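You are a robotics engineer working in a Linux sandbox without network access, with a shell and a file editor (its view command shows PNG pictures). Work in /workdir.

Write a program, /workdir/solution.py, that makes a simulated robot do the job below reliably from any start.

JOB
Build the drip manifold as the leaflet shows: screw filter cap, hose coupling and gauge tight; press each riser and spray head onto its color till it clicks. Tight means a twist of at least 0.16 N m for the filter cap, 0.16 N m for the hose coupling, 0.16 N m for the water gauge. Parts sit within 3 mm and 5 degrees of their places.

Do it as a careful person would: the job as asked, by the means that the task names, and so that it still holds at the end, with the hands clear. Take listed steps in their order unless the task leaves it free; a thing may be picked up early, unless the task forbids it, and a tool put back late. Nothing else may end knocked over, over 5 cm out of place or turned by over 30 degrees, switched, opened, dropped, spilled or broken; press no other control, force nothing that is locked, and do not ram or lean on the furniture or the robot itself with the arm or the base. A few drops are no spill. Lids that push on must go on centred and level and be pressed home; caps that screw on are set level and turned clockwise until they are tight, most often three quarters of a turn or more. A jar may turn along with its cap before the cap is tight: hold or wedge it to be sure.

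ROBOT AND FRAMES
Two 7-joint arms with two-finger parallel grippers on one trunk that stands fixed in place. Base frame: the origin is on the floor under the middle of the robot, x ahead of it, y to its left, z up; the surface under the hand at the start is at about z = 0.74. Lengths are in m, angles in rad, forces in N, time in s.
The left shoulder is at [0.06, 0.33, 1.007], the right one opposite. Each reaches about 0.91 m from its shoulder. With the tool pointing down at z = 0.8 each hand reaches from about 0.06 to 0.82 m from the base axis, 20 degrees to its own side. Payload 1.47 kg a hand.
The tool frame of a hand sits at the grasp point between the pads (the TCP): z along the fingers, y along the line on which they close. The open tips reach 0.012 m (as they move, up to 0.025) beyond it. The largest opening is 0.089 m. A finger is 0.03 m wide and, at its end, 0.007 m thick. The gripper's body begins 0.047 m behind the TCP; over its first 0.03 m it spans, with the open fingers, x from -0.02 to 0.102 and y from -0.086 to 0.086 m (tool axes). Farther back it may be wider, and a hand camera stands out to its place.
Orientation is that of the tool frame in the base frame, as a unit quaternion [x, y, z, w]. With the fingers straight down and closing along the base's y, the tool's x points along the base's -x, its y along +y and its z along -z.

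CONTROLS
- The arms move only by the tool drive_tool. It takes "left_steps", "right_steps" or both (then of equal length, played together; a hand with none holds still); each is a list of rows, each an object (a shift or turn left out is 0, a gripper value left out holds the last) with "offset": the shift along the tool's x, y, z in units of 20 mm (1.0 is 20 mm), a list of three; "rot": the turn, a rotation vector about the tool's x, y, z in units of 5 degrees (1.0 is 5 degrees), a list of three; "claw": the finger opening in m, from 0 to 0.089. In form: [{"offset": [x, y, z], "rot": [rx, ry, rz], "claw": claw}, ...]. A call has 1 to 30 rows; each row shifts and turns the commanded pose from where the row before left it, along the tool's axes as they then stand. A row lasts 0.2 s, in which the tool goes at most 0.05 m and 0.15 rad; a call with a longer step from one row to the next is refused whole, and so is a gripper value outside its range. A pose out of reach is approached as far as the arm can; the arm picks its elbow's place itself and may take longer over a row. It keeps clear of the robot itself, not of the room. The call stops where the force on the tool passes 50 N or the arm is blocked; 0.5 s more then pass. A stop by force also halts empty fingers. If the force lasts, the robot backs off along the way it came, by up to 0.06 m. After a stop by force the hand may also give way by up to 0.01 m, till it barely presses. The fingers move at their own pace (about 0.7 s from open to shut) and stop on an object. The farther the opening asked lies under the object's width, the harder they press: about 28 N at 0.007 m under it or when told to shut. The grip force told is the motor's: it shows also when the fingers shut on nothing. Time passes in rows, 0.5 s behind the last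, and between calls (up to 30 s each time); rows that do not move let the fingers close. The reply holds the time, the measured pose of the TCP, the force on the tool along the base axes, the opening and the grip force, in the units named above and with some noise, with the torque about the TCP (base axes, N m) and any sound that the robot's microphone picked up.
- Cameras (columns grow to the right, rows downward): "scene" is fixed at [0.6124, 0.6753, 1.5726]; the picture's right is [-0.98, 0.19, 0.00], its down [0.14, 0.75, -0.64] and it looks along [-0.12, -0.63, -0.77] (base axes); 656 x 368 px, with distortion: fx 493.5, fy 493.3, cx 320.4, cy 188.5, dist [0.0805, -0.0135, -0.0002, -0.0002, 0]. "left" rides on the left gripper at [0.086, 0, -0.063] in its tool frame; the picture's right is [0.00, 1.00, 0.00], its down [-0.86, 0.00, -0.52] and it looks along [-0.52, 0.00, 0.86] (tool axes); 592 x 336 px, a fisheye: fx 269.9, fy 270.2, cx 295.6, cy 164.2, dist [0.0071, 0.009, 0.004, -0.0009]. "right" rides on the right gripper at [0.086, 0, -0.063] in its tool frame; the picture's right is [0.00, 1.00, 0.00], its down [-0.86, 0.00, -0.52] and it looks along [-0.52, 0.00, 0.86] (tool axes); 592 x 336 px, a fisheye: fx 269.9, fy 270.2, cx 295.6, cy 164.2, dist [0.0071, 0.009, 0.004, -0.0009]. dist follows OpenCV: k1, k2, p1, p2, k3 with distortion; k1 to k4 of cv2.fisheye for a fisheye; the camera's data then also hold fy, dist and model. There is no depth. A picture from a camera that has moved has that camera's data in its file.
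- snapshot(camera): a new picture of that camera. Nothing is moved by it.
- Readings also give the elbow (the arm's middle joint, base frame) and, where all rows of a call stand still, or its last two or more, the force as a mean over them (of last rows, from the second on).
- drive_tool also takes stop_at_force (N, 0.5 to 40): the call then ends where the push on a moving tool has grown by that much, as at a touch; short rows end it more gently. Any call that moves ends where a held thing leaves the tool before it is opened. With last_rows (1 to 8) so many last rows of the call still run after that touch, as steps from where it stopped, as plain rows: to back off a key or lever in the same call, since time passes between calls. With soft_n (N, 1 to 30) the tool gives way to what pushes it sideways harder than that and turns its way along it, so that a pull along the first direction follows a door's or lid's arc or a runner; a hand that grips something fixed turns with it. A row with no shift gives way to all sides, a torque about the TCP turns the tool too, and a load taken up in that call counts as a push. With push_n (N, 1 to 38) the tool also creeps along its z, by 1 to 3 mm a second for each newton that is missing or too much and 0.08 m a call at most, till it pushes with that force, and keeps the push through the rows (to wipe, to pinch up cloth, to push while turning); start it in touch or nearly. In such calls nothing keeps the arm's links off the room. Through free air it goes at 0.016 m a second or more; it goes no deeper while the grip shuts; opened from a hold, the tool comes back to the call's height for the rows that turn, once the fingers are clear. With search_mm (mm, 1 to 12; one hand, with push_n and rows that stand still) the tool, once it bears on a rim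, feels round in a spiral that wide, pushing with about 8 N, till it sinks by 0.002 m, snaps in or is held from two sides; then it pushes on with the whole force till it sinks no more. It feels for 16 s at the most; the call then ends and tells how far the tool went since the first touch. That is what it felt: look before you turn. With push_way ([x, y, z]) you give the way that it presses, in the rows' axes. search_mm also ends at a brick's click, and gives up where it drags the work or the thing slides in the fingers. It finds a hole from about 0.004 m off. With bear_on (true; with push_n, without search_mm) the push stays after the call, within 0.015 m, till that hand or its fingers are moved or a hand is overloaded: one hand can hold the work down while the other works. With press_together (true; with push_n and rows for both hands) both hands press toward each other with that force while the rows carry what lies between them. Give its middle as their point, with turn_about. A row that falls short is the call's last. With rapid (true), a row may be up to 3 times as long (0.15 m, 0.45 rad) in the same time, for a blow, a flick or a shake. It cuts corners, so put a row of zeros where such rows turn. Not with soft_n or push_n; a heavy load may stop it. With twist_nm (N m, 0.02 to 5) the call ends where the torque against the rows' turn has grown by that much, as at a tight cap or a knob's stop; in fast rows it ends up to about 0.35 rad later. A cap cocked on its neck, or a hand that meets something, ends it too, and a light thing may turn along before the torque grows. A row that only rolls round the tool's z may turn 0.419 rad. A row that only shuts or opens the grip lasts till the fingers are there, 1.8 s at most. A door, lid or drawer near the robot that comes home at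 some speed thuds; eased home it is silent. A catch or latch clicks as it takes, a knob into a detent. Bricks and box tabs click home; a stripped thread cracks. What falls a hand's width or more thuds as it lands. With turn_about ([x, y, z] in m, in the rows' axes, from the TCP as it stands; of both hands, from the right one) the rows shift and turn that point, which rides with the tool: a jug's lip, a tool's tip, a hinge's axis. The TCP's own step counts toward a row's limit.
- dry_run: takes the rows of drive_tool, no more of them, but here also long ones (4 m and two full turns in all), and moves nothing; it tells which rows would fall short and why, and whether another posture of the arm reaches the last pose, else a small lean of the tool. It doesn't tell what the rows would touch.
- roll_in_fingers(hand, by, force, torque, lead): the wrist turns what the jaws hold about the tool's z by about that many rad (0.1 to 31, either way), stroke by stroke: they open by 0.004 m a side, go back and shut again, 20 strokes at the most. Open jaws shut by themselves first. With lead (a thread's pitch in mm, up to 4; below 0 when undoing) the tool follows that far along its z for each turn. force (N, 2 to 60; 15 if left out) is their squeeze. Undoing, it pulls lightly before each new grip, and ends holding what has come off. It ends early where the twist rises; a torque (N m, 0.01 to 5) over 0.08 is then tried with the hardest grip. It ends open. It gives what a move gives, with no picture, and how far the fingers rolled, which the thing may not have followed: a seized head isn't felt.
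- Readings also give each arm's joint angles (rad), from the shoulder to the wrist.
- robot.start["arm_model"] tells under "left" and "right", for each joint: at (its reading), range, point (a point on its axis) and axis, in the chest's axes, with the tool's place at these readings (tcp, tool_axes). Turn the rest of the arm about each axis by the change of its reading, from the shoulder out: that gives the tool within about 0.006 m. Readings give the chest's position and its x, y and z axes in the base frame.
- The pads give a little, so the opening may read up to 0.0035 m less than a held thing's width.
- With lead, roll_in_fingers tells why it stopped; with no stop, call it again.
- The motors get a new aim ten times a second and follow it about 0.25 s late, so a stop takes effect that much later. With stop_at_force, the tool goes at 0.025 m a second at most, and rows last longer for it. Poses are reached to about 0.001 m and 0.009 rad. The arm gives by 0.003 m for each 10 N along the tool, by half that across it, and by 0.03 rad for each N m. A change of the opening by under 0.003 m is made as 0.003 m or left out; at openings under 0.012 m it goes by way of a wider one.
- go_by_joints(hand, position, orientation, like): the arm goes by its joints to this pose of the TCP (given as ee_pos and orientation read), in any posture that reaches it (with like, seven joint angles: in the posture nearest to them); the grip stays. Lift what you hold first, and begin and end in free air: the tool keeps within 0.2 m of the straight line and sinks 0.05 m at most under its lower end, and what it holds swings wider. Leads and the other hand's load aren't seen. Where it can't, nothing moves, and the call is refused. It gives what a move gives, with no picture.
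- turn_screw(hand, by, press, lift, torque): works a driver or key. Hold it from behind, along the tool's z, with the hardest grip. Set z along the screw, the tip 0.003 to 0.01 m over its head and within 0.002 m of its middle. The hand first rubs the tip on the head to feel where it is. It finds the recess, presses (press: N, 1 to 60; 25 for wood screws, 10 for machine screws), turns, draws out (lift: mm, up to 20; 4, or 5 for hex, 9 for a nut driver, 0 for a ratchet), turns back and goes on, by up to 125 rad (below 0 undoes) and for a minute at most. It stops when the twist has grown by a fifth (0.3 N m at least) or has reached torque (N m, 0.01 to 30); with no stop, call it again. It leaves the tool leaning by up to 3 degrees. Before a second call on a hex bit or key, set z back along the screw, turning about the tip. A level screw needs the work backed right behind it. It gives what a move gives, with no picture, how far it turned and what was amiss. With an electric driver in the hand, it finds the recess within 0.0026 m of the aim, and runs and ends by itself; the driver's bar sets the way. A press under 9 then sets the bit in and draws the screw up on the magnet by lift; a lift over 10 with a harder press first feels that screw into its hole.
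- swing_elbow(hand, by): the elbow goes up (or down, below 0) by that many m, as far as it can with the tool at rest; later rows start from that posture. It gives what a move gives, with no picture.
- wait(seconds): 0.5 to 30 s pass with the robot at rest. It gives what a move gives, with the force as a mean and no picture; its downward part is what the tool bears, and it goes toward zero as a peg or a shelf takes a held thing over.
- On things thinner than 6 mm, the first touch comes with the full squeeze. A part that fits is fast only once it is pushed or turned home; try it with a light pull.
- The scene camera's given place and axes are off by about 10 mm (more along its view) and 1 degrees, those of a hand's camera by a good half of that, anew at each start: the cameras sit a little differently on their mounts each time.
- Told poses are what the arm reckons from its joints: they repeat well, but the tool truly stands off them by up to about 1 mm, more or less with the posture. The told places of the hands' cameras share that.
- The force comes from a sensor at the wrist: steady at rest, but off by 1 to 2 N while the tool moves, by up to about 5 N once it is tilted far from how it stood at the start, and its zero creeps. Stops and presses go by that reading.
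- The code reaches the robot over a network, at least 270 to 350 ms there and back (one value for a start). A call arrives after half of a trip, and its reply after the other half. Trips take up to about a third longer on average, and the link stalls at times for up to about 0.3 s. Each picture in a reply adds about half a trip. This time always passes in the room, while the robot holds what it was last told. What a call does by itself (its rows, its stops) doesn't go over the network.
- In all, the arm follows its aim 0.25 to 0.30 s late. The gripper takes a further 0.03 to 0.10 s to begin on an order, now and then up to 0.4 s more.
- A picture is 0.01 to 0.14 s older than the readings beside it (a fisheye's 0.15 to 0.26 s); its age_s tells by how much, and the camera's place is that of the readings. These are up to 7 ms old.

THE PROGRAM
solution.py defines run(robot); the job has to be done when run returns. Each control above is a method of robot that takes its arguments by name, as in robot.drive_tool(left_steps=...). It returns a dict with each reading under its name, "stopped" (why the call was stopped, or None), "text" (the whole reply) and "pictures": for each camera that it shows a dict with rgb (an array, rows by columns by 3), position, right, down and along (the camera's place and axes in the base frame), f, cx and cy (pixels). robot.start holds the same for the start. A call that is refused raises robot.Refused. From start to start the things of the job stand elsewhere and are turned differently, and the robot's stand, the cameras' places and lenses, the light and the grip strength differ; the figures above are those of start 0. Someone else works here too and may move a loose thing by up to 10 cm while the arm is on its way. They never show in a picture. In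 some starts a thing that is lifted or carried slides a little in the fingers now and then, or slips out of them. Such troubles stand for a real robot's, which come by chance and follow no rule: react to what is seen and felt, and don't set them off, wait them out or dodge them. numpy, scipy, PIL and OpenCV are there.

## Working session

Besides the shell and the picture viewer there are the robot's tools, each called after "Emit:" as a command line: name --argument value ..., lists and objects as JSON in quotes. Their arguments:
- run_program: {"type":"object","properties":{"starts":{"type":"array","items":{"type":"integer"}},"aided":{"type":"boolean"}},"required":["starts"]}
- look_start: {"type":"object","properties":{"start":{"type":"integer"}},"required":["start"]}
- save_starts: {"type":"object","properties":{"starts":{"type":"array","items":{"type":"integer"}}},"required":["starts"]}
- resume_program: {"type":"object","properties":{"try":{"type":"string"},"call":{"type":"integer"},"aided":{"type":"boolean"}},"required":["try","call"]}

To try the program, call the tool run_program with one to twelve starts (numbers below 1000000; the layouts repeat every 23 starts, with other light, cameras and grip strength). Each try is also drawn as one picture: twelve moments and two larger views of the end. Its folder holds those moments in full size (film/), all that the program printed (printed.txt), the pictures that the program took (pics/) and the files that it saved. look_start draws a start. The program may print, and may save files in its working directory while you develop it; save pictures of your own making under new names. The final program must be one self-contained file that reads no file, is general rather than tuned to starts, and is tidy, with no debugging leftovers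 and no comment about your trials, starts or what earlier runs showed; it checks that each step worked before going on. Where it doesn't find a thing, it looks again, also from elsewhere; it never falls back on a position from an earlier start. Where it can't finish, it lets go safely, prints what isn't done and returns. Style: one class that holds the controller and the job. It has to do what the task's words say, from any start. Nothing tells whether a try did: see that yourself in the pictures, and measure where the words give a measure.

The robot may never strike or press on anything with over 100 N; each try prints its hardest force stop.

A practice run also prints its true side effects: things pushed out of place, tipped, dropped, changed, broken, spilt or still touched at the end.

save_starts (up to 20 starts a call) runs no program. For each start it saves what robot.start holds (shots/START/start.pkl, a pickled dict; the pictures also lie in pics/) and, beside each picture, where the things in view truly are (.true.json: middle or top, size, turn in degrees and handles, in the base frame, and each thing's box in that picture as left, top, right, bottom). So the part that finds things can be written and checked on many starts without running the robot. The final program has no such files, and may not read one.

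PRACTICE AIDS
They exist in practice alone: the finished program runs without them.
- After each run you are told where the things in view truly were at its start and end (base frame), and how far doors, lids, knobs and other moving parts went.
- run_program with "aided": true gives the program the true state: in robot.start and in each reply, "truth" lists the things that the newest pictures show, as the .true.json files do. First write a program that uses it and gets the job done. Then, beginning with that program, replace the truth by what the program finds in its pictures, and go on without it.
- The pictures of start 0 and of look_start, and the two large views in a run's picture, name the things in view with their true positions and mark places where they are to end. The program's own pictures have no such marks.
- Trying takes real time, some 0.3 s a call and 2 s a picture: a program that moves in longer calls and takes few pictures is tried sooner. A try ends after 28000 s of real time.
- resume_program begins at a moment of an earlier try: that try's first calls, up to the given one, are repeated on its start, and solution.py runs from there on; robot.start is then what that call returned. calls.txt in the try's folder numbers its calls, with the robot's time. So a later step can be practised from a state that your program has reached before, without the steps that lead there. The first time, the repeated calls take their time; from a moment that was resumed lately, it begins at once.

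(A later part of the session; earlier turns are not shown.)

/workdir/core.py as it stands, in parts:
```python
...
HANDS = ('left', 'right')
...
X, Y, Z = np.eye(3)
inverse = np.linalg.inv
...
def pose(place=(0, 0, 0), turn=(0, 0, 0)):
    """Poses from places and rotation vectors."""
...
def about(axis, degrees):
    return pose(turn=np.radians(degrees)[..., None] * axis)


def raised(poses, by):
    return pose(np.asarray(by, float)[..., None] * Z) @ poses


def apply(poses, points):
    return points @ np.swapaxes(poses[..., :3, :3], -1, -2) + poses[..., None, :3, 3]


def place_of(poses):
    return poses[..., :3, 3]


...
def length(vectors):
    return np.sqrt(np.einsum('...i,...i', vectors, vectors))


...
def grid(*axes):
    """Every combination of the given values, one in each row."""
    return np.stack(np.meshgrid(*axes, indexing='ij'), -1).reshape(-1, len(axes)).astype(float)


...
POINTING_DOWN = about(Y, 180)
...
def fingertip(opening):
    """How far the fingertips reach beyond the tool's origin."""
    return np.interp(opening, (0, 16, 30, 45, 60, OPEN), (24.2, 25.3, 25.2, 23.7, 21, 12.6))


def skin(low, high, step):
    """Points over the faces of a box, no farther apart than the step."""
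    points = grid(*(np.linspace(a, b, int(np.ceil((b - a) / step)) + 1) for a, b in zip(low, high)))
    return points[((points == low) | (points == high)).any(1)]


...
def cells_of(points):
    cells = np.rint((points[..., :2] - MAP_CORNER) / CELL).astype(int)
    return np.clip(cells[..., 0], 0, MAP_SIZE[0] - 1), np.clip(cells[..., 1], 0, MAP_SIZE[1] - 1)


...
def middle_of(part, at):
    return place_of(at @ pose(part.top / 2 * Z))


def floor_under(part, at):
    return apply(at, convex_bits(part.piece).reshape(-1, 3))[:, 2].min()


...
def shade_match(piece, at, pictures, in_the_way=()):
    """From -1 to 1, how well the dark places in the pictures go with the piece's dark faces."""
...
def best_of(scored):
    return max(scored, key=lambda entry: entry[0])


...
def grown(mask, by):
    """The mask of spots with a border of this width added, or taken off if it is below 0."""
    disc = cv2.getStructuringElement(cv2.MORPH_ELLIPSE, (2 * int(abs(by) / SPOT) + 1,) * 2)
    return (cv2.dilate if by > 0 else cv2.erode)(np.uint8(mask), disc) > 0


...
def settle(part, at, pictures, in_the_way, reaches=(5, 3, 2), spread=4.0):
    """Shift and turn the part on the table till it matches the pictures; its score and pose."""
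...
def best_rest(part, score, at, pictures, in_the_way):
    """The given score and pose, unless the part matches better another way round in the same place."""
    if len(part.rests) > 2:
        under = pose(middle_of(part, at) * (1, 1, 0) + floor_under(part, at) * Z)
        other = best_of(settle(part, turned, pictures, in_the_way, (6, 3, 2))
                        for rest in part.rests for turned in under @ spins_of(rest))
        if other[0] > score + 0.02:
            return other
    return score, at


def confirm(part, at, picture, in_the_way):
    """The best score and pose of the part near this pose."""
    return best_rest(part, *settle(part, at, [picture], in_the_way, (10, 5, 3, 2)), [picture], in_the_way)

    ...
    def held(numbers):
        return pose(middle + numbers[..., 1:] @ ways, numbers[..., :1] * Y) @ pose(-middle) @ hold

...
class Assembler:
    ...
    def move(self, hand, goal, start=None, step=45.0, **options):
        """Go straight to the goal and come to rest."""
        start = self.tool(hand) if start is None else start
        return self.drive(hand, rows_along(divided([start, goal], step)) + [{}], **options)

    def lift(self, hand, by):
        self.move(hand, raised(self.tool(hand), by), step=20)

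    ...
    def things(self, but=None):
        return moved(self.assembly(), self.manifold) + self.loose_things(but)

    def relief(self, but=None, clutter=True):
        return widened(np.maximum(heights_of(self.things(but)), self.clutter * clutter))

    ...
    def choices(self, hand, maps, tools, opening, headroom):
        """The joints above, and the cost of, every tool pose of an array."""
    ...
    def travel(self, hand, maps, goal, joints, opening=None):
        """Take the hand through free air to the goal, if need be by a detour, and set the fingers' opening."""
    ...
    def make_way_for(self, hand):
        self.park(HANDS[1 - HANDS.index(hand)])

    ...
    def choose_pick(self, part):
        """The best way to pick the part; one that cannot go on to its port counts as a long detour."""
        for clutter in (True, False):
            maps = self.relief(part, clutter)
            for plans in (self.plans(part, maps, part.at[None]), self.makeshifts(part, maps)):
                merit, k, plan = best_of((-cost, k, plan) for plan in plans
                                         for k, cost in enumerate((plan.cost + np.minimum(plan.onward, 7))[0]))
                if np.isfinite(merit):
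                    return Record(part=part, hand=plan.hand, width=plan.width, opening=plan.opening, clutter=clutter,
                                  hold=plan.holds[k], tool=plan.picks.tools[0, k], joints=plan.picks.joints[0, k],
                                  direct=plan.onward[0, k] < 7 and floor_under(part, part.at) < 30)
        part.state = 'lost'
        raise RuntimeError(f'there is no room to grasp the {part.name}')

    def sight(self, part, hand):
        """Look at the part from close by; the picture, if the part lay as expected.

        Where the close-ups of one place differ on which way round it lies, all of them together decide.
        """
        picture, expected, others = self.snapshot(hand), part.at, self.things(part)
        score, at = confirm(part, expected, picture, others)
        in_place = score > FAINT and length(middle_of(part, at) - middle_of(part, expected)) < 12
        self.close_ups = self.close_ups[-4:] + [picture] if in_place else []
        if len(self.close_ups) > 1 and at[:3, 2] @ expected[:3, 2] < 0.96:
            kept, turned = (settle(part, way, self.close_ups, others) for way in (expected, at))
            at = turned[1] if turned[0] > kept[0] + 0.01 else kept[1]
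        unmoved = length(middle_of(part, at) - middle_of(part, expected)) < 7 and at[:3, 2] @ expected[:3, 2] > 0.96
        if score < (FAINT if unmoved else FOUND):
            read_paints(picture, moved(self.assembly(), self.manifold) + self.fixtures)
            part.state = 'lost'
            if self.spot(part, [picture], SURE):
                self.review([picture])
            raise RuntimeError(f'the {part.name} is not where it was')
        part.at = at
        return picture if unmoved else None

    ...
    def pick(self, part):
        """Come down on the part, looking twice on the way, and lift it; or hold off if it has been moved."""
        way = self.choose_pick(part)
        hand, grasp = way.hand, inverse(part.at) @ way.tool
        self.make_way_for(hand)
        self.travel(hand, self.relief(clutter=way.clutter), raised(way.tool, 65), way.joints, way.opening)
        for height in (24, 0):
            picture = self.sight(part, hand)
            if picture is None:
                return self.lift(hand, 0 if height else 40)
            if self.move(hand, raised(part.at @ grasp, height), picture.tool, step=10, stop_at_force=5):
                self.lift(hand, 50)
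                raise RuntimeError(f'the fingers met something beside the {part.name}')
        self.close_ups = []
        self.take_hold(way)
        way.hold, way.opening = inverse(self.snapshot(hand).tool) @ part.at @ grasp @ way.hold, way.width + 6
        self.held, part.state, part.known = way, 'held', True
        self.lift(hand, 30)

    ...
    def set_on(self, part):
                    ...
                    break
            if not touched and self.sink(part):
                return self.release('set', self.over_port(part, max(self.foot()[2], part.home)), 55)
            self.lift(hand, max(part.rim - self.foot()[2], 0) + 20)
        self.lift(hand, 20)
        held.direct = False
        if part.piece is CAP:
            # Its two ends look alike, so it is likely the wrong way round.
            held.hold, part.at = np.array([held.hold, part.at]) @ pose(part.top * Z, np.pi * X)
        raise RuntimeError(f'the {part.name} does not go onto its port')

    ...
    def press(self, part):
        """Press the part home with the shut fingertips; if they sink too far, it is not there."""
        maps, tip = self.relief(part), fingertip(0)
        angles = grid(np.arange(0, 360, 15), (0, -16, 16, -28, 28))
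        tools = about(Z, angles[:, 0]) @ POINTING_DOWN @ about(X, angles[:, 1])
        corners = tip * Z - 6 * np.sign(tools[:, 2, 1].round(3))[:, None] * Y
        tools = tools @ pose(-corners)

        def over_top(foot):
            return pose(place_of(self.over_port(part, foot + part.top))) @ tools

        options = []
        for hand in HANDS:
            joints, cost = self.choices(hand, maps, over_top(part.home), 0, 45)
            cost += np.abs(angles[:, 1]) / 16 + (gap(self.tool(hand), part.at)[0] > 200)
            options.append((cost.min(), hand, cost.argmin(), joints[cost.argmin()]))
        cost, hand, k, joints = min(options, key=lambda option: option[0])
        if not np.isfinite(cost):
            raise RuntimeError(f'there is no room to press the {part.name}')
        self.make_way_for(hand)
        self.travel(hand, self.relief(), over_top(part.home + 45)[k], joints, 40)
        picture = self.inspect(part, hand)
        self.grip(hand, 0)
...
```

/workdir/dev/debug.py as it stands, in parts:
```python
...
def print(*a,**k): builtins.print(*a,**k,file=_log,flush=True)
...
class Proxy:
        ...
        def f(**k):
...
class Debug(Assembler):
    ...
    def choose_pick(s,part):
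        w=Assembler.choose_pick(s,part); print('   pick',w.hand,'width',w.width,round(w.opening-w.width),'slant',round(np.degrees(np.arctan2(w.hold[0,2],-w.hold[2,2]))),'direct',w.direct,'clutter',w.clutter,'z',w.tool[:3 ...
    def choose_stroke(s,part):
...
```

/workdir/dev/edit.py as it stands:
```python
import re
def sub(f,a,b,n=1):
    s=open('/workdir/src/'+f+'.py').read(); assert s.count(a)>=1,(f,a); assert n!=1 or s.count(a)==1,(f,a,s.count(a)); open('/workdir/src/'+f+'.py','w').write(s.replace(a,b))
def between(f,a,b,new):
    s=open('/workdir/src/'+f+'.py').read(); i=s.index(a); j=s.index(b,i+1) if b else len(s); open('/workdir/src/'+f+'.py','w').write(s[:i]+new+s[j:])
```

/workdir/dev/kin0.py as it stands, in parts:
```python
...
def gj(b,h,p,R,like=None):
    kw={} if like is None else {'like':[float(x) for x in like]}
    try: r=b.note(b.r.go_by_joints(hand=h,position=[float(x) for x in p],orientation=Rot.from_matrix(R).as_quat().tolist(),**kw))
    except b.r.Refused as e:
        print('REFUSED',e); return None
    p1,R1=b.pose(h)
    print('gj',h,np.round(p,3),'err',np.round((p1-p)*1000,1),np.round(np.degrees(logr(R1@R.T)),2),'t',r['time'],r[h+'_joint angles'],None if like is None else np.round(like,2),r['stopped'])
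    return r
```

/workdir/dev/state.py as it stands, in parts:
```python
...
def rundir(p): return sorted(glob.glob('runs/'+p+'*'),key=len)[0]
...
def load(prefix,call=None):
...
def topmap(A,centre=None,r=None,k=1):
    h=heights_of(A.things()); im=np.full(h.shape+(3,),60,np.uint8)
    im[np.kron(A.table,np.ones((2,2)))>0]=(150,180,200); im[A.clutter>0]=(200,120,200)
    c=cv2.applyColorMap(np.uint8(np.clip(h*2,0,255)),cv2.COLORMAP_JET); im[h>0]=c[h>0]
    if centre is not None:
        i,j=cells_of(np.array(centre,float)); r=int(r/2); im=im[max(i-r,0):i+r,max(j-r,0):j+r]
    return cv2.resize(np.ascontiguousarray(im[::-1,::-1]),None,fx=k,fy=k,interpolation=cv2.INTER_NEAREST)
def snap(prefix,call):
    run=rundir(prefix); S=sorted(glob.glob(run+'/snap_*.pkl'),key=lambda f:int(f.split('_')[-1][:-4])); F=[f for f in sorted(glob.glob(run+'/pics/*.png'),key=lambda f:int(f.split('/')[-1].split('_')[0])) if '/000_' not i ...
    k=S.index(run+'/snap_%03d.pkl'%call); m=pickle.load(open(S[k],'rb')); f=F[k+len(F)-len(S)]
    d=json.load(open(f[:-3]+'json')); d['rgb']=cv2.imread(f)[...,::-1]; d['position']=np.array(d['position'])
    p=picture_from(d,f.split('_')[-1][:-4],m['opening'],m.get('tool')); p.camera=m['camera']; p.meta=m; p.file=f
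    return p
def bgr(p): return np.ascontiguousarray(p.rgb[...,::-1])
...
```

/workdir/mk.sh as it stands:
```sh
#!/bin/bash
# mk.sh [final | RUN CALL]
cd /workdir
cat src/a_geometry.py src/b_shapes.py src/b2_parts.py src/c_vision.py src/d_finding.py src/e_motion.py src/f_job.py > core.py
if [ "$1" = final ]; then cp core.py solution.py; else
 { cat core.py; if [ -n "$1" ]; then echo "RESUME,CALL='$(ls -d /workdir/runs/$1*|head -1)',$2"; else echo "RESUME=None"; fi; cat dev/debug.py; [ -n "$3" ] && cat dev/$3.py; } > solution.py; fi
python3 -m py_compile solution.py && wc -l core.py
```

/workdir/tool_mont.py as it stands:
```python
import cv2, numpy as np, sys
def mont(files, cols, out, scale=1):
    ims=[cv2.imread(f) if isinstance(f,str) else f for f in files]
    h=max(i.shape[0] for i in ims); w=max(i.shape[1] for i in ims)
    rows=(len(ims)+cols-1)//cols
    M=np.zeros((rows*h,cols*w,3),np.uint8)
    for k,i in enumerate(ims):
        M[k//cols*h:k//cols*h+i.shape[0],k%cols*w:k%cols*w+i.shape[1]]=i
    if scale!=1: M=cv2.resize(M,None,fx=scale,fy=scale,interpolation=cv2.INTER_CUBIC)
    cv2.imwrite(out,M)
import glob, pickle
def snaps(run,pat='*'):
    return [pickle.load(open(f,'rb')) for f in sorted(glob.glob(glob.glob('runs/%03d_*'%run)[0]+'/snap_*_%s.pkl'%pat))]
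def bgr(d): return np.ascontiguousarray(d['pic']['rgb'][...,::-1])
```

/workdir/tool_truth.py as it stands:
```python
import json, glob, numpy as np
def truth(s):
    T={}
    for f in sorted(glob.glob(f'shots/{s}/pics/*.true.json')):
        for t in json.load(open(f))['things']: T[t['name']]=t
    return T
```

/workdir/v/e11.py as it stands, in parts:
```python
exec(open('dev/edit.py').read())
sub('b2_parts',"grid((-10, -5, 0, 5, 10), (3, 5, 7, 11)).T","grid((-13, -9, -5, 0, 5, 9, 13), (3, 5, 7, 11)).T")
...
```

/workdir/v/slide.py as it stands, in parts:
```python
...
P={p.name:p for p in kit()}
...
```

Emit:
run_program --starts '[64,65,66,68,70,73,76,77]' --aided true

```text
start 64: the program ran to its end; ended at 2308 s after 1182 calls; force stops 0; side effects: wj dr head red on the floor; picture: runs/042_start64/film.png
truly, at the start (base frame, m): drip manifold middle [0.682, 0.065, 0.78], turned -90.0 degrees; filter screen middle [0.567, 0.005, 0.763], turned -109.0 degrees; filter cap middle [0.701, 0.375, 0.754], turned 79.0 degrees; hose coupling middle [0.649, 0.285, 0.753], turned -120.0 degrees; water gauge middle [0.538, 0.247, 0.759], turned -13.0 degrees; red riser middle [0.56, -0.259, 0.748], turned -134.0 degrees; red spray head middle [0.482, -0.132, 0.748], turned -92.0 degrees; yellow riser middle [0.707, -0.189, 0.787], turned -94.0 degrees; yellow spray head middle [0.481, 0.282, 0.748], turned 158.0 degrees; green riser middle [0.545, -0.178, 0.795], turned -94.0 degrees; green spray head middle [0.513, -0.029, 0.748], turned 96.0 degrees; blue riser middle [0.653, -0.185, 0.802], turned -94.0 degrees; blue spray head middle [0.55, 0.081, 0.748], turned -57.0 degrees; riser block middle [0.626, -0.184, 0.749], turned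 -94.0 degrees; gauge block middle [0.555, 0.17, 0.748], turned -90.0 degrees
truly, at the end (base frame, m): drip manifold middle [0.682, 0.065, 0.78], turned -90.0 degrees; filter screen middle [0.568, 0.004, 0.763], turned -109.0 degrees; filter cap middle [0.701, 0.375, 0.754], turned 79.0 degrees; hose coupling middle [0.649, 0.285, 0.753], turned -120.0 degrees; water gauge middle [0.538, 0.247, 0.759], turned -13.0 degrees; red riser middle [0.681, 0.025, 0.823], turned 137.0 degrees; yellow riser middle [0.72, -0.148, 0.748], turned -121.0 degrees; yellow spray head middle [0.481, 0.282, 0.748], turned 158.0 degrees; green riser middle [0.681, -0.049, 0.838], turned -55.0 degrees; green spray head middle [0.681, -0.049, 0.888], turned 87.0 degrees; blue riser middle [0.681, -0.086, 0.846], turned -105.0 degrees; blue spray head middle [0.681, -0.086, 0.903], turned 179.0 degrees
Giving up yellow riser
Giving up red spray head
Not done: filter screen, filter cap, hose coupling, water gauge, yellow riser, red spray head, yellow spray head.
END t 2307.5 cpu 376 rss 148

start 65: the program ran to its end; ended at 2090 s after 1049 calls; force stops 1, the hardest at 50 N; side effects: wj dr head green on the floor; picture: runs/042_start65/film.png
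truly, at the start (base frame, m): drip manifold middle [0.661, -0.112, 0.78], turned -92.0 degrees; filter screen middle [0.605, 0.132, 0.763], turned -26.0 degrees; filter cap middle [0.616, 0.276, 0.754], turned 28.0 degrees; hose coupling middle [0.494, 0.059, 0.753], turned 99.0 degrees; water gauge middle [0.51, 0.277, 0.759], turned 87.0 degrees; red riser middle [0.551, -0.16, 0.748], turned -147.0 degrees; red spray head middle [0.578, 0.08, 0.748], turned 40.0 degrees; yellow riser middle [0.683, -0.349, 0.787], turned -84.0 degrees; yellow spray head middle [0.657, 0.142, 0.748], turned 0.0 degrees; green riser middle [0.522, -0.367, 0.795], turned -84.0 degrees; green spray head middle [0.592, -0.43, 0.748], turned 48.0 degrees; blue riser middle [0.63, -0.355, 0.802], turned -84.0 degrees; blue spray head middle [0.49, -0.177, 0.748], turned -126.0 degrees; riser block middle [0.603, -0.358, 0.749], turned -84.0 degrees; gauge block middle [0.555, 0.02, 0.748], turned -90.0 degrees
truly, at the end (base frame, m): drip manifold middle [0.662, -0.112, 0.78], turned -92.0 degrees; filter screen middle [0.605, 0.132, 0.763], turned -26.0 degrees; filter cap middle [0.616, 0.276, 0.754], turned 28.0 degrees; hose coupling middle [0.494, 0.059, 0.753], turned 99.0 degrees; water gauge middle [0.51, 0.277, 0.759], turned 87.0 degrees; red riser middle [0.661, -0.152, 0.823], turned 150.0 degrees; red spray head middle [0.661, -0.152, 0.858], turned -17.0 degrees; yellow riser middle [0.651, -0.315, 0.748], turned 72.0 degrees; yellow spray head middle [0.657, 0.142, 0.748], turned 0.0 degrees; green riser middle [0.659, -0.226, 0.838], turned 142.0 degrees; blue riser middle [0.658, -0.263, 0.846], turned 5.0 degrees; blue spray head middle [0.658, -0.263, 0.903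], turned 165.0 degrees; end cap middle [0.52, 0.45, 0.747], turned -90.0 degrees; thumb nut middle [0.54, 0.363, 0.747], turned -90.0 degrees; shaft bridge middle [0.525, 0.645, 0.745], turned -90.0 degrees; chain sprocket middle [0.598, 0.465, 0.749], turned -90.0 degrees
Giving up yellow riser
Giving up green spray head
Not done: filter screen, filter cap, hose coupling, water gauge, yellow riser, yellow spray head, green spray head.
END t 2090.1 cpu 318 rss 147

start 66: the program ran to its end; ended at 2782 s after 1442 calls; force stops 0; side effects: wj dr head yellow on the floor; picture: runs/042_start66/film.png
truly, at the start (base frame, m): drip manifold middle [0.633, -0.068, 0.78], turned -91.0 degrees; filter screen middle [0.549, 0.166, 0.763], turned -105.0 degrees; filter cap middle [0.462, 0.158, 0.754], turned 40.0 degrees; hose coupling middle [0.62, 0.281, 0.753], turned -166.0 degrees; water gauge middle [0.466, 0.305, 0.759], turned -177.0 degrees; red riser middle [0.5, -0.227, 0.748], turned -102.0 degrees; red spray head middle [0.443, -0.034, 0.748], turned 83.0 degrees; yellow riser middle [0.651, -0.297, 0.787], turned -90.0 degrees; yellow spray head middle [0.485, -0.023, 0.748], turned -29.0 degrees; green riser middle [0.489, -0.297, 0.795], turned -90.0 degrees; green spray head middle [0.425, -0.321, 0.748], turned 9.0 degrees; blue riser middle [0.597, -0.297, 0.802], turned -90.0 degrees; blue spray head middle [0.475, -0.15, 0.748], turned -70.0 degrees; riser block middle [0.57, -0.297, 0.749], turned -90.0 degrees; gauge block middle [0.505, 0.07, 0.748], turned -90.0 degrees; manifold leaflet middle [0.802, -0.038, 0.873], turned -89.0 degrees
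truly, at the end (base frame, m): drip manifold middle [0.633, -0.068, 0.78], turned -91.0 degrees; filter screen middle [0.549, 0.166, 0.763], turned -105.0 degrees; filter cap middle [0.462, 0.158, 0.754], turned 40.0 degrees; hose coupling middle [0.62, 0.281, 0.753], turned -166.0 degrees; water gauge middle [0.466, 0.305, 0.759], turned -177.0 degrees; red riser middle [0.633, -0.108, 0.823], turned 140.0 degrees; red spray head middle [0.633, -0.108, 0.858], turned 167.0 degrees; yellow riser middle [0.632, -0.145, 0.831], turned 161.0 degrees; green riser middle [0.632, -0.182, 0.838], turned -80.0 degrees; green spray head middle [0.632, -0.182, 0.888], turned -76.0 degrees; blue riser middle [0.631, -0.219, 0.846], turned 75.0 degrees; blue spray head middle [0.631, -0.219, 0.903], turned -46.0 degrees; end cap middle [0.47, 0.5, 0.747], turned -90.0 degrees; thumb nut middle [0.49, 0.413, 0.747], turned -90.0 degrees; chain sprocket middle [0.548, 0.515, 0.749], turned -90.0 degrees; thumb nut middle [0.56, 0.433, 0.747], turned -90.0 degrees
Giving up yellow spray head
Not done: filter screen, filter cap, hose coupling, water gauge, yellow spray head.
END t 2781.8 cpu 384 rss 148

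start 68: the program ran to its end; ended at 3418 s after 1721 calls; force stops 0; side effects: wj dr riser blue on the floor; picture: runs/042_start68/film.png
truly, at the start (base frame, m): drip manifold middle [0.607, 0.131, 0.78], turned -94.0 degrees; filter screen middle [0.68, 0.36, 0.763], turned 97.0 degrees; filter cap middle [0.471, 0.367, 0.754], turned -110.0 degrees; hose coupling middle [0.503, 0.084, 0.753], turned 127.0 degrees; water gauge middle [0.683, 0.422, 0.759], turned -95.0 degrees; red riser middle [0.503, -0.022, 0.748], turned -42.0 degrees; red spray head middle [0.436, 0.11, 0.748], turned -54.0 degrees; yellow riser middle [0.687, -0.149, 0.787], turned -87.0 degrees; yellow spray head middle [0.556, 0.404, 0.748], turned 84.0 degrees; green riser middle [0.525, -0.157, 0.795], turned -87.0 degrees; green spray head middle [0.443, -0.174, 0.748], turned -33.0 degrees; blue riser middle [0.633, -0.152, 0.802], turned -87.0 degrees; blue spray head middle [0.563, -0.084, 0.748], turned 73.0 degrees; gauge block middle [0.505, 0.22, 0.748], turned -90.0 degrees; riser block middle [0.606, -0.153, 0.749], turned -87.0 degrees; thumb nut middle [0.49, 0.563, 0.747], turned -90.0 degrees
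truly, at the end (base frame, m): drip manifold middle [0.607, 0.131, 0.78], turned -94.0 degrees; filter screen middle [0.68, 0.36, 0.763], turned 97.0 degrees; filter cap middle [0.471, 0.367, 0.754], turned -110.0 degrees; hose coupling middle [0.503, 0.084, 0.753], turned 127.0 degrees; water gauge middle [0.683, 0.422, 0.759], turned -95.0 degrees; red riser middle [0.604, 0.091, 0.823], turned 174.0 degrees; red spray head middle [0.604, 0.091, 0.858], turned -153.0 degrees; yellow riser middle [0.887, -0.139, 0.748], turned -146.0 degrees; yellow spray head middle [0.556, 0.404, 0.748], turned 84.0 degrees; green riser middle [0.598, 0.017, 0.838], turned -60.0 degrees; green spray head middle [0.599, 0.017, 0.888], turned 57.0 degrees; blue riser middle [0.619, -0.344, 0.008], turned -65.0 degrees; blue spray head middle [0.563, -0.084, 0.748], turned 73.0 degrees; thumb nut middle [0.49, 0.563, 0.747], turned -90.0 degrees; end cap middle [0.47, 0.65, 0.747], turned -90.0 degrees; thumb nut middle [0.56, 0.583, 0.747], turned -90.0 degrees
Giving up yellow riser
Giving up blue riser
Not done: filter screen, filter cap, hose coupling, water gauge, yellow riser, blue riser, yellow spray head, blue spray head.
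END t 3417.9 cpu 533 rss 147

start 70: the program ran to its end; ended at 1328 s after 717 calls; force stops 1, the hardest at 50 N; side effects: none; picture: runs/042_start70/film.png
truly, at the start (base frame, m): drip manifold middle [0.682, -0.085, 0.78], turned -90.0 degrees; filter screen middle [0.571, 0.181, 0.763], turned 80.0 degrees; filter cap middle [0.807, 0.222, 0.754], turned 157.0 degrees; hose coupling middle [0.555, -0.079, 0.753], turned 108.0 degrees; water gauge middle [0.502, 0.085, 0.759], turned -152.0 degrees; red riser middle [0.816, -0.35, 0.748], turned -97.0 degrees; red spray head middle [0.603, -0.128, 0.748], turned 94.0 degrees; yellow riser middle [0.653, -0.332, 0.787], turned -93.0 degrees; yellow spray head middle [0.666, 0.185, 0.748], turned 120.0 degrees; green riser middle [0.491, -0.324, 0.795], turned -93.0 degrees; green spray head middle [0.605, -0.204, 0.748], turned 5.0 degrees; blue riser middle [0.599, -0.329, 0.802], turned -93.0 degrees; blue spray head middle [0.626, 0.214, 0.748], turned -108.0 degrees; gauge block middle [0.555, 0.02, 0.748], turned -90.0 degrees; riser block middle [0.572, -0.328, 0.749], turned -93.0 degrees
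truly, at the end (base frame, m): drip manifold middle [0.682, -0.085, 0.78], turned -90.0 degrees; filter screen middle [0.571, 0.181, 0.763], turned 80.0 degrees; filter cap middle [0.807, 0.222, 0.754], turned 157.0 degrees; hose coupling middle [0.555, -0.079, 0.753], turned 108.0 degrees; water gauge middle [0.502, 0.085, 0.759], turned -152.0 degrees; red riser middle [0.682, -0.125, 0.823], turned 124.0 degrees; red spray head middle [0.682, -0.125, 0.858], turned 134.0 degrees; yellow riser middle [0.682, -0.162, 0.831], turned -86.0 degrees; yellow spray head middle [0.682, -0.162, 0.873], turned 137.0 degrees; green riser middle [0.683, -0.199, 0.838], turned 20.0 degrees; green spray head middle [0.683, -0.199, 0.888], turned 1.0 degrees; blue riser middle [0.683, -0.236, 0.846], turned 28.0 degrees; blue spray head middle [0.683, -0.236, 0.903], turned 45.0 degrees; thumb nut middle [0.54, 0.363, 0.747], turned -90.0 degrees
Not done: filter screen, filter cap, hose coupling, water gauge.
END t 1328.1 cpu 128 rss 147

start 73: the program ran to its end; ended at 2264 s after 1126 calls; force stops 0; side effects: wj dr riser blue on the floor; picture: runs/042_start73/film.png
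truly, at the start (base frame, m): drip manifold middle [0.679, -0.089, 0.78], turned -89.0 degrees; filter screen middle [0.527, 0.16, 0.763], turned 108.0 degrees; filter cap middle [0.593, 0.163, 0.754], turned 1.0 degrees; hose coupling middle [0.576, -0.168, 0.753], turned -101.0 degrees; water gauge middle [0.552, -0.095, 0.759], turned -32.0 degrees; red riser middle [0.518, -0.203, 0.748], turned 151.0 degrees; red spray head middle [0.588, -0.266, 0.748], turned 108.0 degrees; yellow riser middle [0.692, -0.339, 0.787], turned -87.0 degrees; yellow spray head middle [0.604, 0.219, 0.748], turned -120.0 degrees; green riser middle [0.53, -0.347, 0.795], turned -87.0 degrees; green spray head middle [0.733, -0.416, 0.748], turned -15.0 degrees; blue riser middle [0.638, -0.342, 0.802], turned -87.0 degrees; blue spray head middle [0.677, 0.146, 0.748], turned -33.0 degrees; gauge block middle [0.555, 0.02, 0.748], turned -90.0 degrees; thumb nut middle [0.54, 0.363, 0.747], turned -90.0 degrees; riser block middle [0.611, -0.343, 0.749], turned -87.0 degrees
truly, at the end (base frame, m): drip manifold middle [0.679, -0.089, 0.78], turned -89.0 degrees; hose coupling middle [0.576, -0.168, 0.753], turned -101.0 degrees; water gauge middle [0.552, -0.095, 0.759], turned -32.0 degrees; red riser middle [0.679, -0.129, 0.823], turned -149.0 degrees; red spray head middle [0.679, -0.129, 0.858], turned 15.0 degrees; yellow riser middle [0.68, -0.166, 0.831], turned -109.0 degrees; yellow spray head middle [0.68, -0.166, 0.873], turned 20.0 degrees; green riser middle [0.681, -0.203, 0.838], turned 2.0 degrees; green spray head middle [0.681, -0.203, 0.888], turned 3.0 degrees; blue riser middle [0.632, -0.612, 0.008], turned -154.0 degrees; blue spray head middle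 [0.677, 0.146, 0.748], turned -33.0 degrees; end cap middle [0.52, 0.45, 0.747], turned -90.0 degrees; thumb nut middle [0.54, 0.363, 0.747], turned -90.0 degrees; chain sprocket middle [0.598, 0.465, 0.749], turned -90.0 degrees
Giving up blue riser
Not done: filter screen, filter cap, hose coupling, water gauge, blue riser, blue spray head.
END t 2263.4 cpu 335 rss 148

start 76: the program ran to its end; ended at 1500 s after 847 calls; force stops 0; side effects: none; picture: runs/042_start76/film.png
truly, at the start (base frame, m): drip manifold middle [0.632, -0.085, 0.78], turned -90.0 degrees; filter screen middle [0.533, 0.187, 0.763], turned 167.0 degrees; filter cap middle [0.436, -0.076, 0.754], turned -110.0 degrees; hose coupling middle [0.469, 0.145, 0.753], turned -40.0 degrees; water gauge middle [0.496, 0.262, 0.759], turned -163.0 degrees; red riser middle [0.542, -0.311, 0.748], turned -86.0 degrees; red spray head middle [0.67, 0.155, 0.748], turned -35.0 degrees; yellow riser middle [0.619, -0.367, 0.787], turned -84.0 degrees; yellow spray head middle [0.503, -0.11, 0.748], turned 75.0 degrees; green riser middle [0.458, -0.382, 0.795], turned -84.0 degrees; green spray head middle [0.682, -0.349, 0.748], turned -121.0 degrees; blue riser middle [0.566, -0.372, 0.802], turned -84.0 degrees; blue spray head middle [0.789, -0.332, 0.748], turned 67.0 degrees; gauge block middle [0.505, 0.02, 0.748], turned -90.0 degrees; thumb nut middle [0.49, 0.363, 0.747], turned -90.0 degrees; riser block middle [0.539, -0.374, 0.749], turned -84.0 degrees
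truly, at the end (base frame, m): drip manifold middle [0.631, -0.085, 0.78], turned -90.0 degrees; filter screen middle [0.533, 0.187, 0.763], turned 167.0 degrees; filter cap middle [0.436, -0.076, 0.754], turned -110.0 degrees; hose coupling middle [0.469, 0.145, 0.753], turned -40.0 degrees; water gauge middle [0.496, 0.262, 0.759], turned -163.0 degrees; red riser middle [0.631, -0.125, 0.823], turned -131.0 degrees; yellow riser middle [0.631, -0.162, 0.831], turned 107.0 degrees; yellow spray head middle [0.631, -0.162, 0.873], turned 13.0 degrees; green riser middle [0.631, -0.199, 0.838], turned -60.0 degrees; green spray head middle [0.631, -0.199, 0.888], turned -106.0 degrees; blue riser middle [0.631, -0.236, 0.846], turned -126.0 degrees; blue spray head middle [0.631, -0.236, 0.903], turned 60.0 degrees; end cap middle [0.47, 0.45, 0.747], turned -90.0 degrees; thumb nut middle [0.49, 0.363, 0.747], turned -90.0 degrees; shaft bridge middle [0.475, 0.645, 0.745], turned -90.0 degrees; chain sprocket middle [0.548, 0.465, 0.749], turned -90.0 degrees
Giving up red spray head
Not done: filter screen, filter cap, hose coupling, water gauge, red spray head.
END t 1499.7 cpu 191 rss 147

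start 77: the program ran to its end; ended at 2138 s after 1068 calls; force stops 0; side effects: wj dr riser blue on the floor; picture: runs/042_start77/film.png
truly, at the start (base frame, m): drip manifold middle [0.621, 0.066, 0.78], turned -88.0 degrees; filter screen middle [0.518, -0.038, 0.763], turned -44.0 degrees; filter cap middle [0.502, 0.24, 0.754], turned -156.0 degrees; hose coupling middle [0.653, 0.324, 0.753], turned -135.0 degrees; water gauge middle [0.448, -0.119, 0.759], turned -19.0 degrees; red riser middle [0.54, 0.041, 0.748], turned 154.0 degrees; red spray head middle [0.46, 0.055, 0.748], turned 138.0 degrees; yellow riser middle [0.693, -0.293, 0.787], turned -98.0 degrees; yellow spray head middle [0.482, -0.192, 0.748], turned 116.0 degrees; green riser middle [0.533, -0.272, 0.795], turned -98.0 degrees; green spray head middle [0.532, -0.108, 0.748], turned 32.0 degrees; blue riser middle [0.64, -0.286, 0.802], turned -98.0 degrees; blue spray head middle [0.525, -0.198, 0.748], turned -151.0 degrees; riser block middle [0.613, -0.282, 0.749], turned -98.0 degrees; gauge block middle [0.505, 0.12, 0.748], turned -90.0 degrees; manifold leaflet middle [0.792, 0.019, 0.873], turned -92.0 degrees
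truly, at the end (base frame, m): drip manifold middle [0.622, 0.066, 0.78], turned -88.0 degrees; filter screen middle [0.518, -0.038, 0.763], turned -44.0 degrees; filter cap middle [0.502, 0.24, 0.754], turned -156.0 degrees; hose coupling middle [0.653, 0.324, 0.753], turned -135.0 degrees; water gauge middle [0.448, -0.119, 0.759], turned -18.0 degrees; red riser middle [0.623, 0.026, 0.823], turned -42.0 degrees; red spray head middle [0.622, 0.026, 0.858], turned 23.0 degrees; yellow riser middle [0.624, -0.011, 0.831], turned -75.0 degrees; yellow spray head middle [0.624, -0.011, 0.873], turned 77.0 degrees; green riser middle [0.625, -0.048, 0.838], turned -80.0 degrees; green spray head middle [0.625, -0.048, 0.888], turned 17.0 degrees; blue riser middle [0.598, -0.468, 0.008], turned -78.0 degrees; blue spray head middle [0.525, -0.198, 0.748], turned -151.0 degrees; thumb nut middle [0.49, 0.463, 0.747], turned -90.0 degrees; thumb nut middle [0.56, 0.483, 0.747], turned -90.0 degrees; chain sprocket middle [0.548, 0.565, 0.749], turned -90.0 degrees
Giving up blue riser
Not done: filter screen, filter cap, hose coupling, water gauge, blue riser, blue spray head.
END t 2138.2 cpu 330 rss 147
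```

```bash
cd /workdir && ./py v/rec.py 042 x | cut -c1-200; ./py v/rec.py 042 | wc -l
```

```text
042_start64 yellow riser 132 ([720, -148, 8], 93) FAIL {'there is no room to gr': 15}
042_start64 green spray head 1002 ([556, -14, 8], 90) OK {'is not where it was': 2}
042_start64 blue spray head 1085 ([558, 24, 8], 90) OK {'is not where it was': 7}
042_start65 yellow riser 115 ([651, -315, 8], 93) FAIL {'there is no room to gr': 15}
042_start66 yellow riser 139 ([696, -293, 19], 114) OK {'fingers met something ': 3}
042_start66 green spray head 1272 ([449, -327, 11], 180) OK {'has not clicked': 1, 'is not on its port': 1}
042_start68 yellow riser 128 ([887, -139, 8], 93) FAIL {'is nowhere to be seen': 19}
042_start70 green spray head 525 ([518, -214, 11], 180) OK {'has not clicked': 1, 'is not on its port': 1}
042_start76 red spray head 478 ([690, 119, 8], 90) FAIL {'there is no room to gr': 15}
042_start76 green spray head 618 ([690, -390, 11], 180) OK {'is not where it was': 1, 'has not clicked': 1, 'is not on its port': 1}
042_start77 red spray head 833 ([512, 18, 11], 180) OK {'has not clicked': 1, 'is not on its port': 1}
57
```

```bash
cd /workdir && cat > v/near.py <<'E'
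exec(open('dev/state.py').read())
ims=[]
for run,st,name in (('042_start64',132,'yellow riser'),('042_start65',115,'yellow riser'),('042_start76',478,'red spray head')):
    S=sorted(int(f.split('_')[-1][:-4]) for f in glob.glob(rundir(run)+'/state_*.pkl'))
    for s in S:
        if s>st:
            A=load(run,s)
            if A.P[name].state=='loose': break
    part=A.P[name]; c=max(int(f.split('_')[-1][:-4]) for f in glob.glob(rundir(run)+'/snap_*.pkl') if int(f.split('_')[-1][:-4])<=s)
    print(run,s,c,place_of(inverse(A.manifold)@pose(middle_of(part,part.at))),(inverse(A.manifold)@part.at)[:3,2])
    ims.append(np.hstack([bgr(snap(run,c)),topmap(A,middle_of(part,part.at),84,4)]))
cv2.imwrite('v/lean.png',np.vstack(ims))
E
./py v/near.py
```

```text
042_start64 181 181 [211.77  40.34   8.45] [-0.53 -0.84 -0.07]
042_start65 164 164 [203.11  -4.78   8.23] [-0.02 -1.   -0.07]
042_start76 528 528 [-201.85   57.82    8.36] [-1.  -0.1  0. ]
```

View /workdir/v/lean.png

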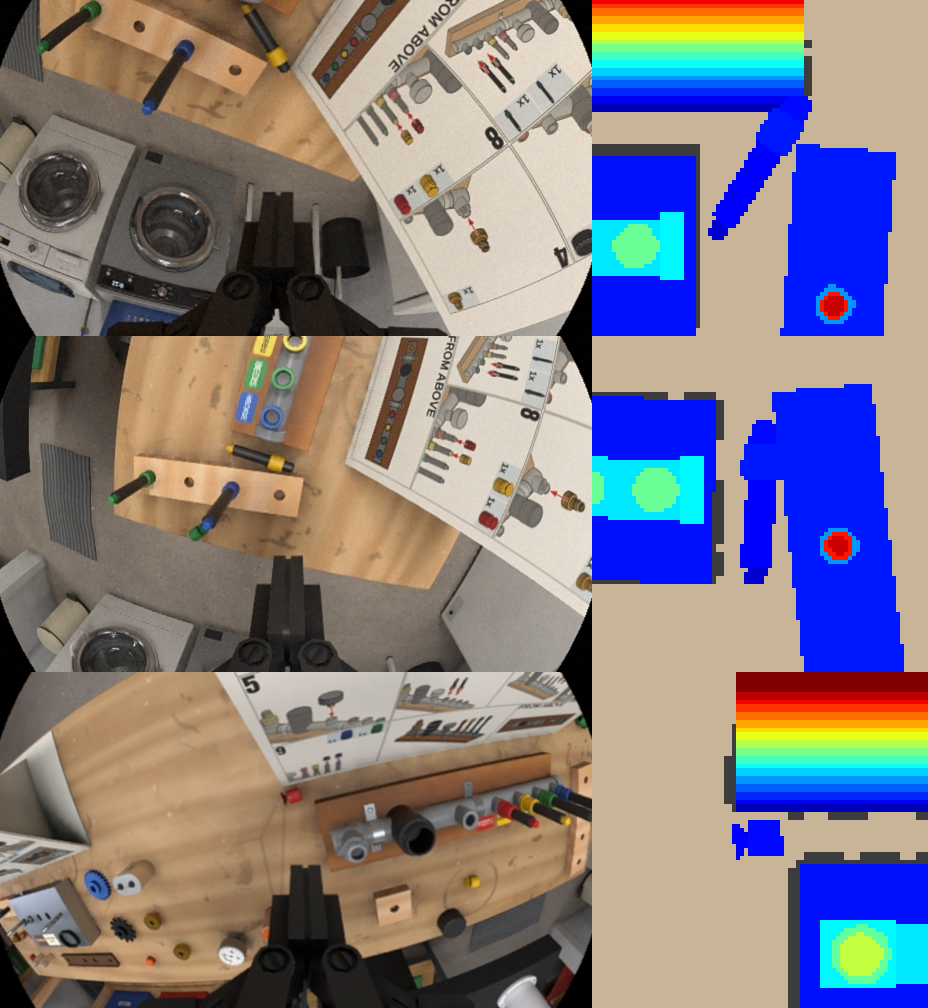

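```bash
cd /workdir && cat > v/updown.py <<'E'
import re
exec(open('dev/state.py').read())
rows=[]
for f in sorted(glob.glob('runs/0[34]*/log.txt')):
    name=None; run=f.split('/')[1]; seen=0
    for l in open(f):
        if l.startswith('=='): name=l[3:].split(' call')[0].rsplit(' ',1); st=int(l.split(' call ')[1].split()[0])
        m=re.match(r'(\d+) snapshot \w+ .*TRUE part \[([^\]]*)\] (\S+) (\d+)',l)
        if m and name and 'head' in name[0] and name[1] in('loose','lost'):
            c=np.array(m[2].split(),float); t=int(m[4])
            if c[2]<13 and (t<5 or t>175): rows.append((run,st,int(m[1]),name[0],c,t))
print(len(rows))
last=None;n=0
for run,st,call,name,c,t in rows:
    n=n+1 if last==(run,name,t) else 0; last=(run,name,t)
    if n>2: continue
    try: A=load(run,st); p=snap(run,call)
    except Exception as e: continue
    if p.meta['held']: continue
    part=A.P[name]; o=A.things(part); out=[]
    for r in part.rests[1:]:
        s,at=settle(part,pose(c*(1,1,0))@r,[p],o); out+=[s,shade_match(part.shading,at,[p],o)]
    print(run[:12],call,name[:6],t,'dist %3.0f'%length(place_of(p.camera)-c),'up %.2f %5.2f  down %.2f %5.2f'%tuple(out))
E
./py v/updown.py 2>&1 | tail -50
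```

```text
386
041_start66 1276 red sp 0 dist 312 up 0.66  0.00  down 0.51 -0.01
041_start66 1280 red sp 0 dist 173 up 0.74  0.25  down 0.59  0.13
041_start66 1282 red sp 0 dist 140 up 0.78  0.48  down 0.57  0.20
041_start75 1064 red sp 0 dist 1050 up 0.00 -0.11  down 0.00  0.16
041_start75 1067 red sp 0 dist 1076 up 0.00  0.00  down 0.00  0.00
041_start75 1072 red sp 0 dist 1045 up 0.00  0.00  down 0.00  0.00
041_start75 1866 blue s 0 dist 306 up 0.65  0.00  down 0.43 -0.28
041_start75 1870 blue s 0 dist 185 up 0.71  0.23  down 0.53  0.02
041_start75 1872 blue s 0 dist 148 up 0.73  0.30  down 0.54 -0.00
041_start76 1672 red sp 180 dist 336 up 0.00  0.00  down 0.29  0.18
041_start76 1675 red sp 180 dist 316 up 0.66 -0.01  down 0.63  0.51
041_start76 1681 red sp 180 dist 158 up 0.67 -0.05  down 0.70  0.69
041_start77 1613 green  0 dist 306 up 0.65  0.00  down 0.49 -0.07
041_start77 1617 green  0 dist 166 up 0.71  0.27  down 0.56  0.05
041_start77 1619 green  0 dist 134 up 0.75  0.47  down 0.55  0.06
042_start65 367 green  0 dist 1055 up 0.00 -0.25  down 0.02  0.10
042_start65 370 green  0 dist 1049 up 0.00 -0.06  down 0.03  0.14
042_start65 373 green  0 dist 1053 up 0.00 -0.16  down 0.03  0.06
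042_start66 1276 green  180 dist 313 up 0.62  0.00  down 0.56  0.51
042_start66 1280 green  180 dist 173 up 0.63 -0.03  down 0.58  0.35
042_start66 1282 green  180 dist 139 up 0.56 -0.15  down 0.52  0.16
042_start70 529 green  180 dist 334 up 0.64  0.06  down 0.59  0.38
042_start70 533 green  180 dist 170 up 0.66 -0.04  down 0.67  0.60
042_start70 535 green  180 dist 137 up 0.61 -0.22  down 0.75  0.56
042_start76 622 green  180 dist 304 up 0.64 -0.01  down 0.60  0.54
042_start76 626 green  180 dist 137 up 0.63  0.00  down 0.60  0.59
042_start76 629 green  180 dist 166 up 0.66 -0.03  down 0.64  0.58
042_start76 786 blue s 180 dist 306 up 0.66 -0.05  down 0.62  0.56
042_start76 790 blue s 180 dist 158 up 0.66 -0.06  down 0.66  0.55
042_start76 792 blue s 180 dist 126 up 0.59 -0.20  down 0.71  0.57
042_start77 839 red sp 180 dist 310 up 0.61  0.00  down 0.57  0.48
042_start77 845 red sp 180 dist 168 up 0.67 -0.06  down 0.65  0.48
042_start77 847 red sp 180 dist 135 up 0.62 -0.19  down 0.64  0.35
042_start77 896 red sp 0 dist 325 up 0.66  0.03  down 0.53  0.04
042_start77 900 red sp 0 dist 173 up 0.72  0.26  down 0.55  0.10
042_start77 902 red sp 0 dist 139 up 0.79  0.50  down 0.56  0.11
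```

```bash
cd /workdir && cat > v/e12.py <<'E'
exec(open('dev/edit.py').read())
sub('d_finding',"""        if other[0] > score + 0.02:
            return other
    return score, at
""","""        if other[0] > score + 0.02:
            score, at = other
    if part.shading and abs(at[2, 2]) > 0.99:
        # A standing spray head has the same outline either way up, but its hole is dark.
        at = max((at, end_for_end(part, at)),
                 key=lambda way: shade_match(part.shading, way, pictures, in_the_way) + 0.08 * way[2, 2])
    return score, at
""")
sub('b2_parts',"def floor_under(part, at):",'''def end_for_end(part, at):
    return at @ pose(part.top * Z, np.pi * X)


def floor_under(part, at):''')
sub('f_job',"held.hold, part.at = np.array([held.hold, part.at]) @ pose(part.top * Z, np.pi * X)","held.hold, part.at = end_for_end(part, held.hold), end_for_end(part, part.at)")
sub('a_geometry',"def skin(low, high, step):",'''def touching_poses():
    """Poses of the shut hand with its fingertips down on the origin, and a cost for leaning."""
    yaws, leans = grid(np.arange(0, 360, 15), (0, -16, 16, -28, 28)).T
    tools = about(Z, yaws) @ POINTING_DOWN @ about(X, leans)
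    corners = fingertip(0) * Z - 6 * np.sign(tools[:, 2, 1].round(3))[:, None] * Y
    return tools @ pose(-corners), np.abs(leans) / 16


def skin(low, high, step):''')
between('f_job',"        maps, tip = self.relief(part), fingertip(0)","        def over_top(foot)","        maps, (tools, leaning) = self.relief(part), touching_poses()\n\n")
sub('f_job',"cost += np.abs(angles[:, 1]) / 16 + (gap","cost += leaning + (gap")
sub('f_job','''"""The best way to pick the part; one that cannot go on to its port counts as a long detour."""''','''"""The best way to pick the part, if any; one that cannot go on to its port counts as a long detour."""''')
between('f_job',"        part.state = 'lost'\n        raise RuntimeError(f'there is no room to grasp","    def sight(self",'''        return None

    def drag_out(self, part):
        """Draw a part that lies in too tight a spot toward the open table, under the shut fingertips."""
        maps, (tools, leaning), options = self.relief(part), touching_poses(), []
        line = apply(part.at, np.linspace(0, part.top, 9)[:, None] * Z)
        tools = raised(pose(apply(part.at, part.spot * Z[None])[0]), part.radius) @ tools
        for way in about(Z, np.arange(0, 360, 20))[:, :3, 0]:
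            shifts = pose(np.outer(np.linspace(0, 50, 5), way))
            rows, columns = cells_of(apply(shifts, line))
            merit = np.mean([maps[margin][rows, columns] == 0 for margin in (0, 2, 6, 16)])
            merit += grown(self.table, -24)[rows // 2, columns // 2].mean() + 0.1 * abs(way @ part.at[:3, 2])
            for hand in HANDS:
                joints, cost = self.choices(hand, maps, shifts[:, None] @ tools, 0, 45)
                cost = cost.max(0) + leaning
                options.append((40 * merit - cost.min(), hand, tools[cost.argmin()], joints[0, cost.argmin()], way))
        merit, hand, tool, joints, way = best_of(options)
        part.state = 'lost'
        if not np.isfinite(merit) or abs(part.at[2, 2]) > 0.5:
            raise RuntimeError(f'there is no room to grasp the {part.name}')
        self.make_way_for(hand)
        self.travel(hand, maps, raised(tool, 45), joints, 0)
        self.move(hand, raised(tool, 6))
        if self.move(hand, raised(tool, -6), step=1.5, stop_at_force=3):
            self.move(hand, pose(50 * way) @ self.tool(hand), step=4, stop_at_force=10)
        self.lift(hand, 45)

''')
sub('f_job',"""        way = self.choose_pick(part)
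""","""        way = self.choose_pick(part)
        if way is None:
            return self.drag_out(part)
""")
E
./py v/e12.py && sed -i "s/w=Assembler.choose_pick(s,part); print('   pick'/w=Assembler.choose_pick(s,part); w and print('   pick'/" dev/debug.py && ./mk.sh && cat > v/drag.py <<'E'
exec(open('dev/state.py').read())
for run,s,name in (('042_start64',181,'yellow riser'),('042_start65',164,'yellow riser'),('042_start76',528,'red spray head')):
    A=load(run,s); part=A.P[name]; t=time.time(); I=inverse(A.manifold); M=[]
    A.make_way_for=lambda h:0; A.lift=lambda *a:0
    A.travel=lambda h,m,g,j,o: print(run,h,'tip',place_of(I@g),(I@g)[:3,2],'x',(I@g)[:3,0])
    A.move=lambda h,g,**k: (M.append(g),1)[1]
    A.tool=lambda h:M[-1]
    try: A.pick(part); print('  way',I[:3,:3]@place_of(M[-1]-M[-2]),'%.0fs'%(time.time()-t))
    except RuntimeError as e: print(e)
E
./py v/drag.py
```

```text
1840 core.py
there is no room to grasp the yellow riser
there is no room to grasp the yellow riser
042_start76 left tip [-201.45   56.96   86.58] [-0.    0.28 -0.96] x [ 1.  0. -0.]
  way [-43.27 -25.05   0.  ] 2s
```

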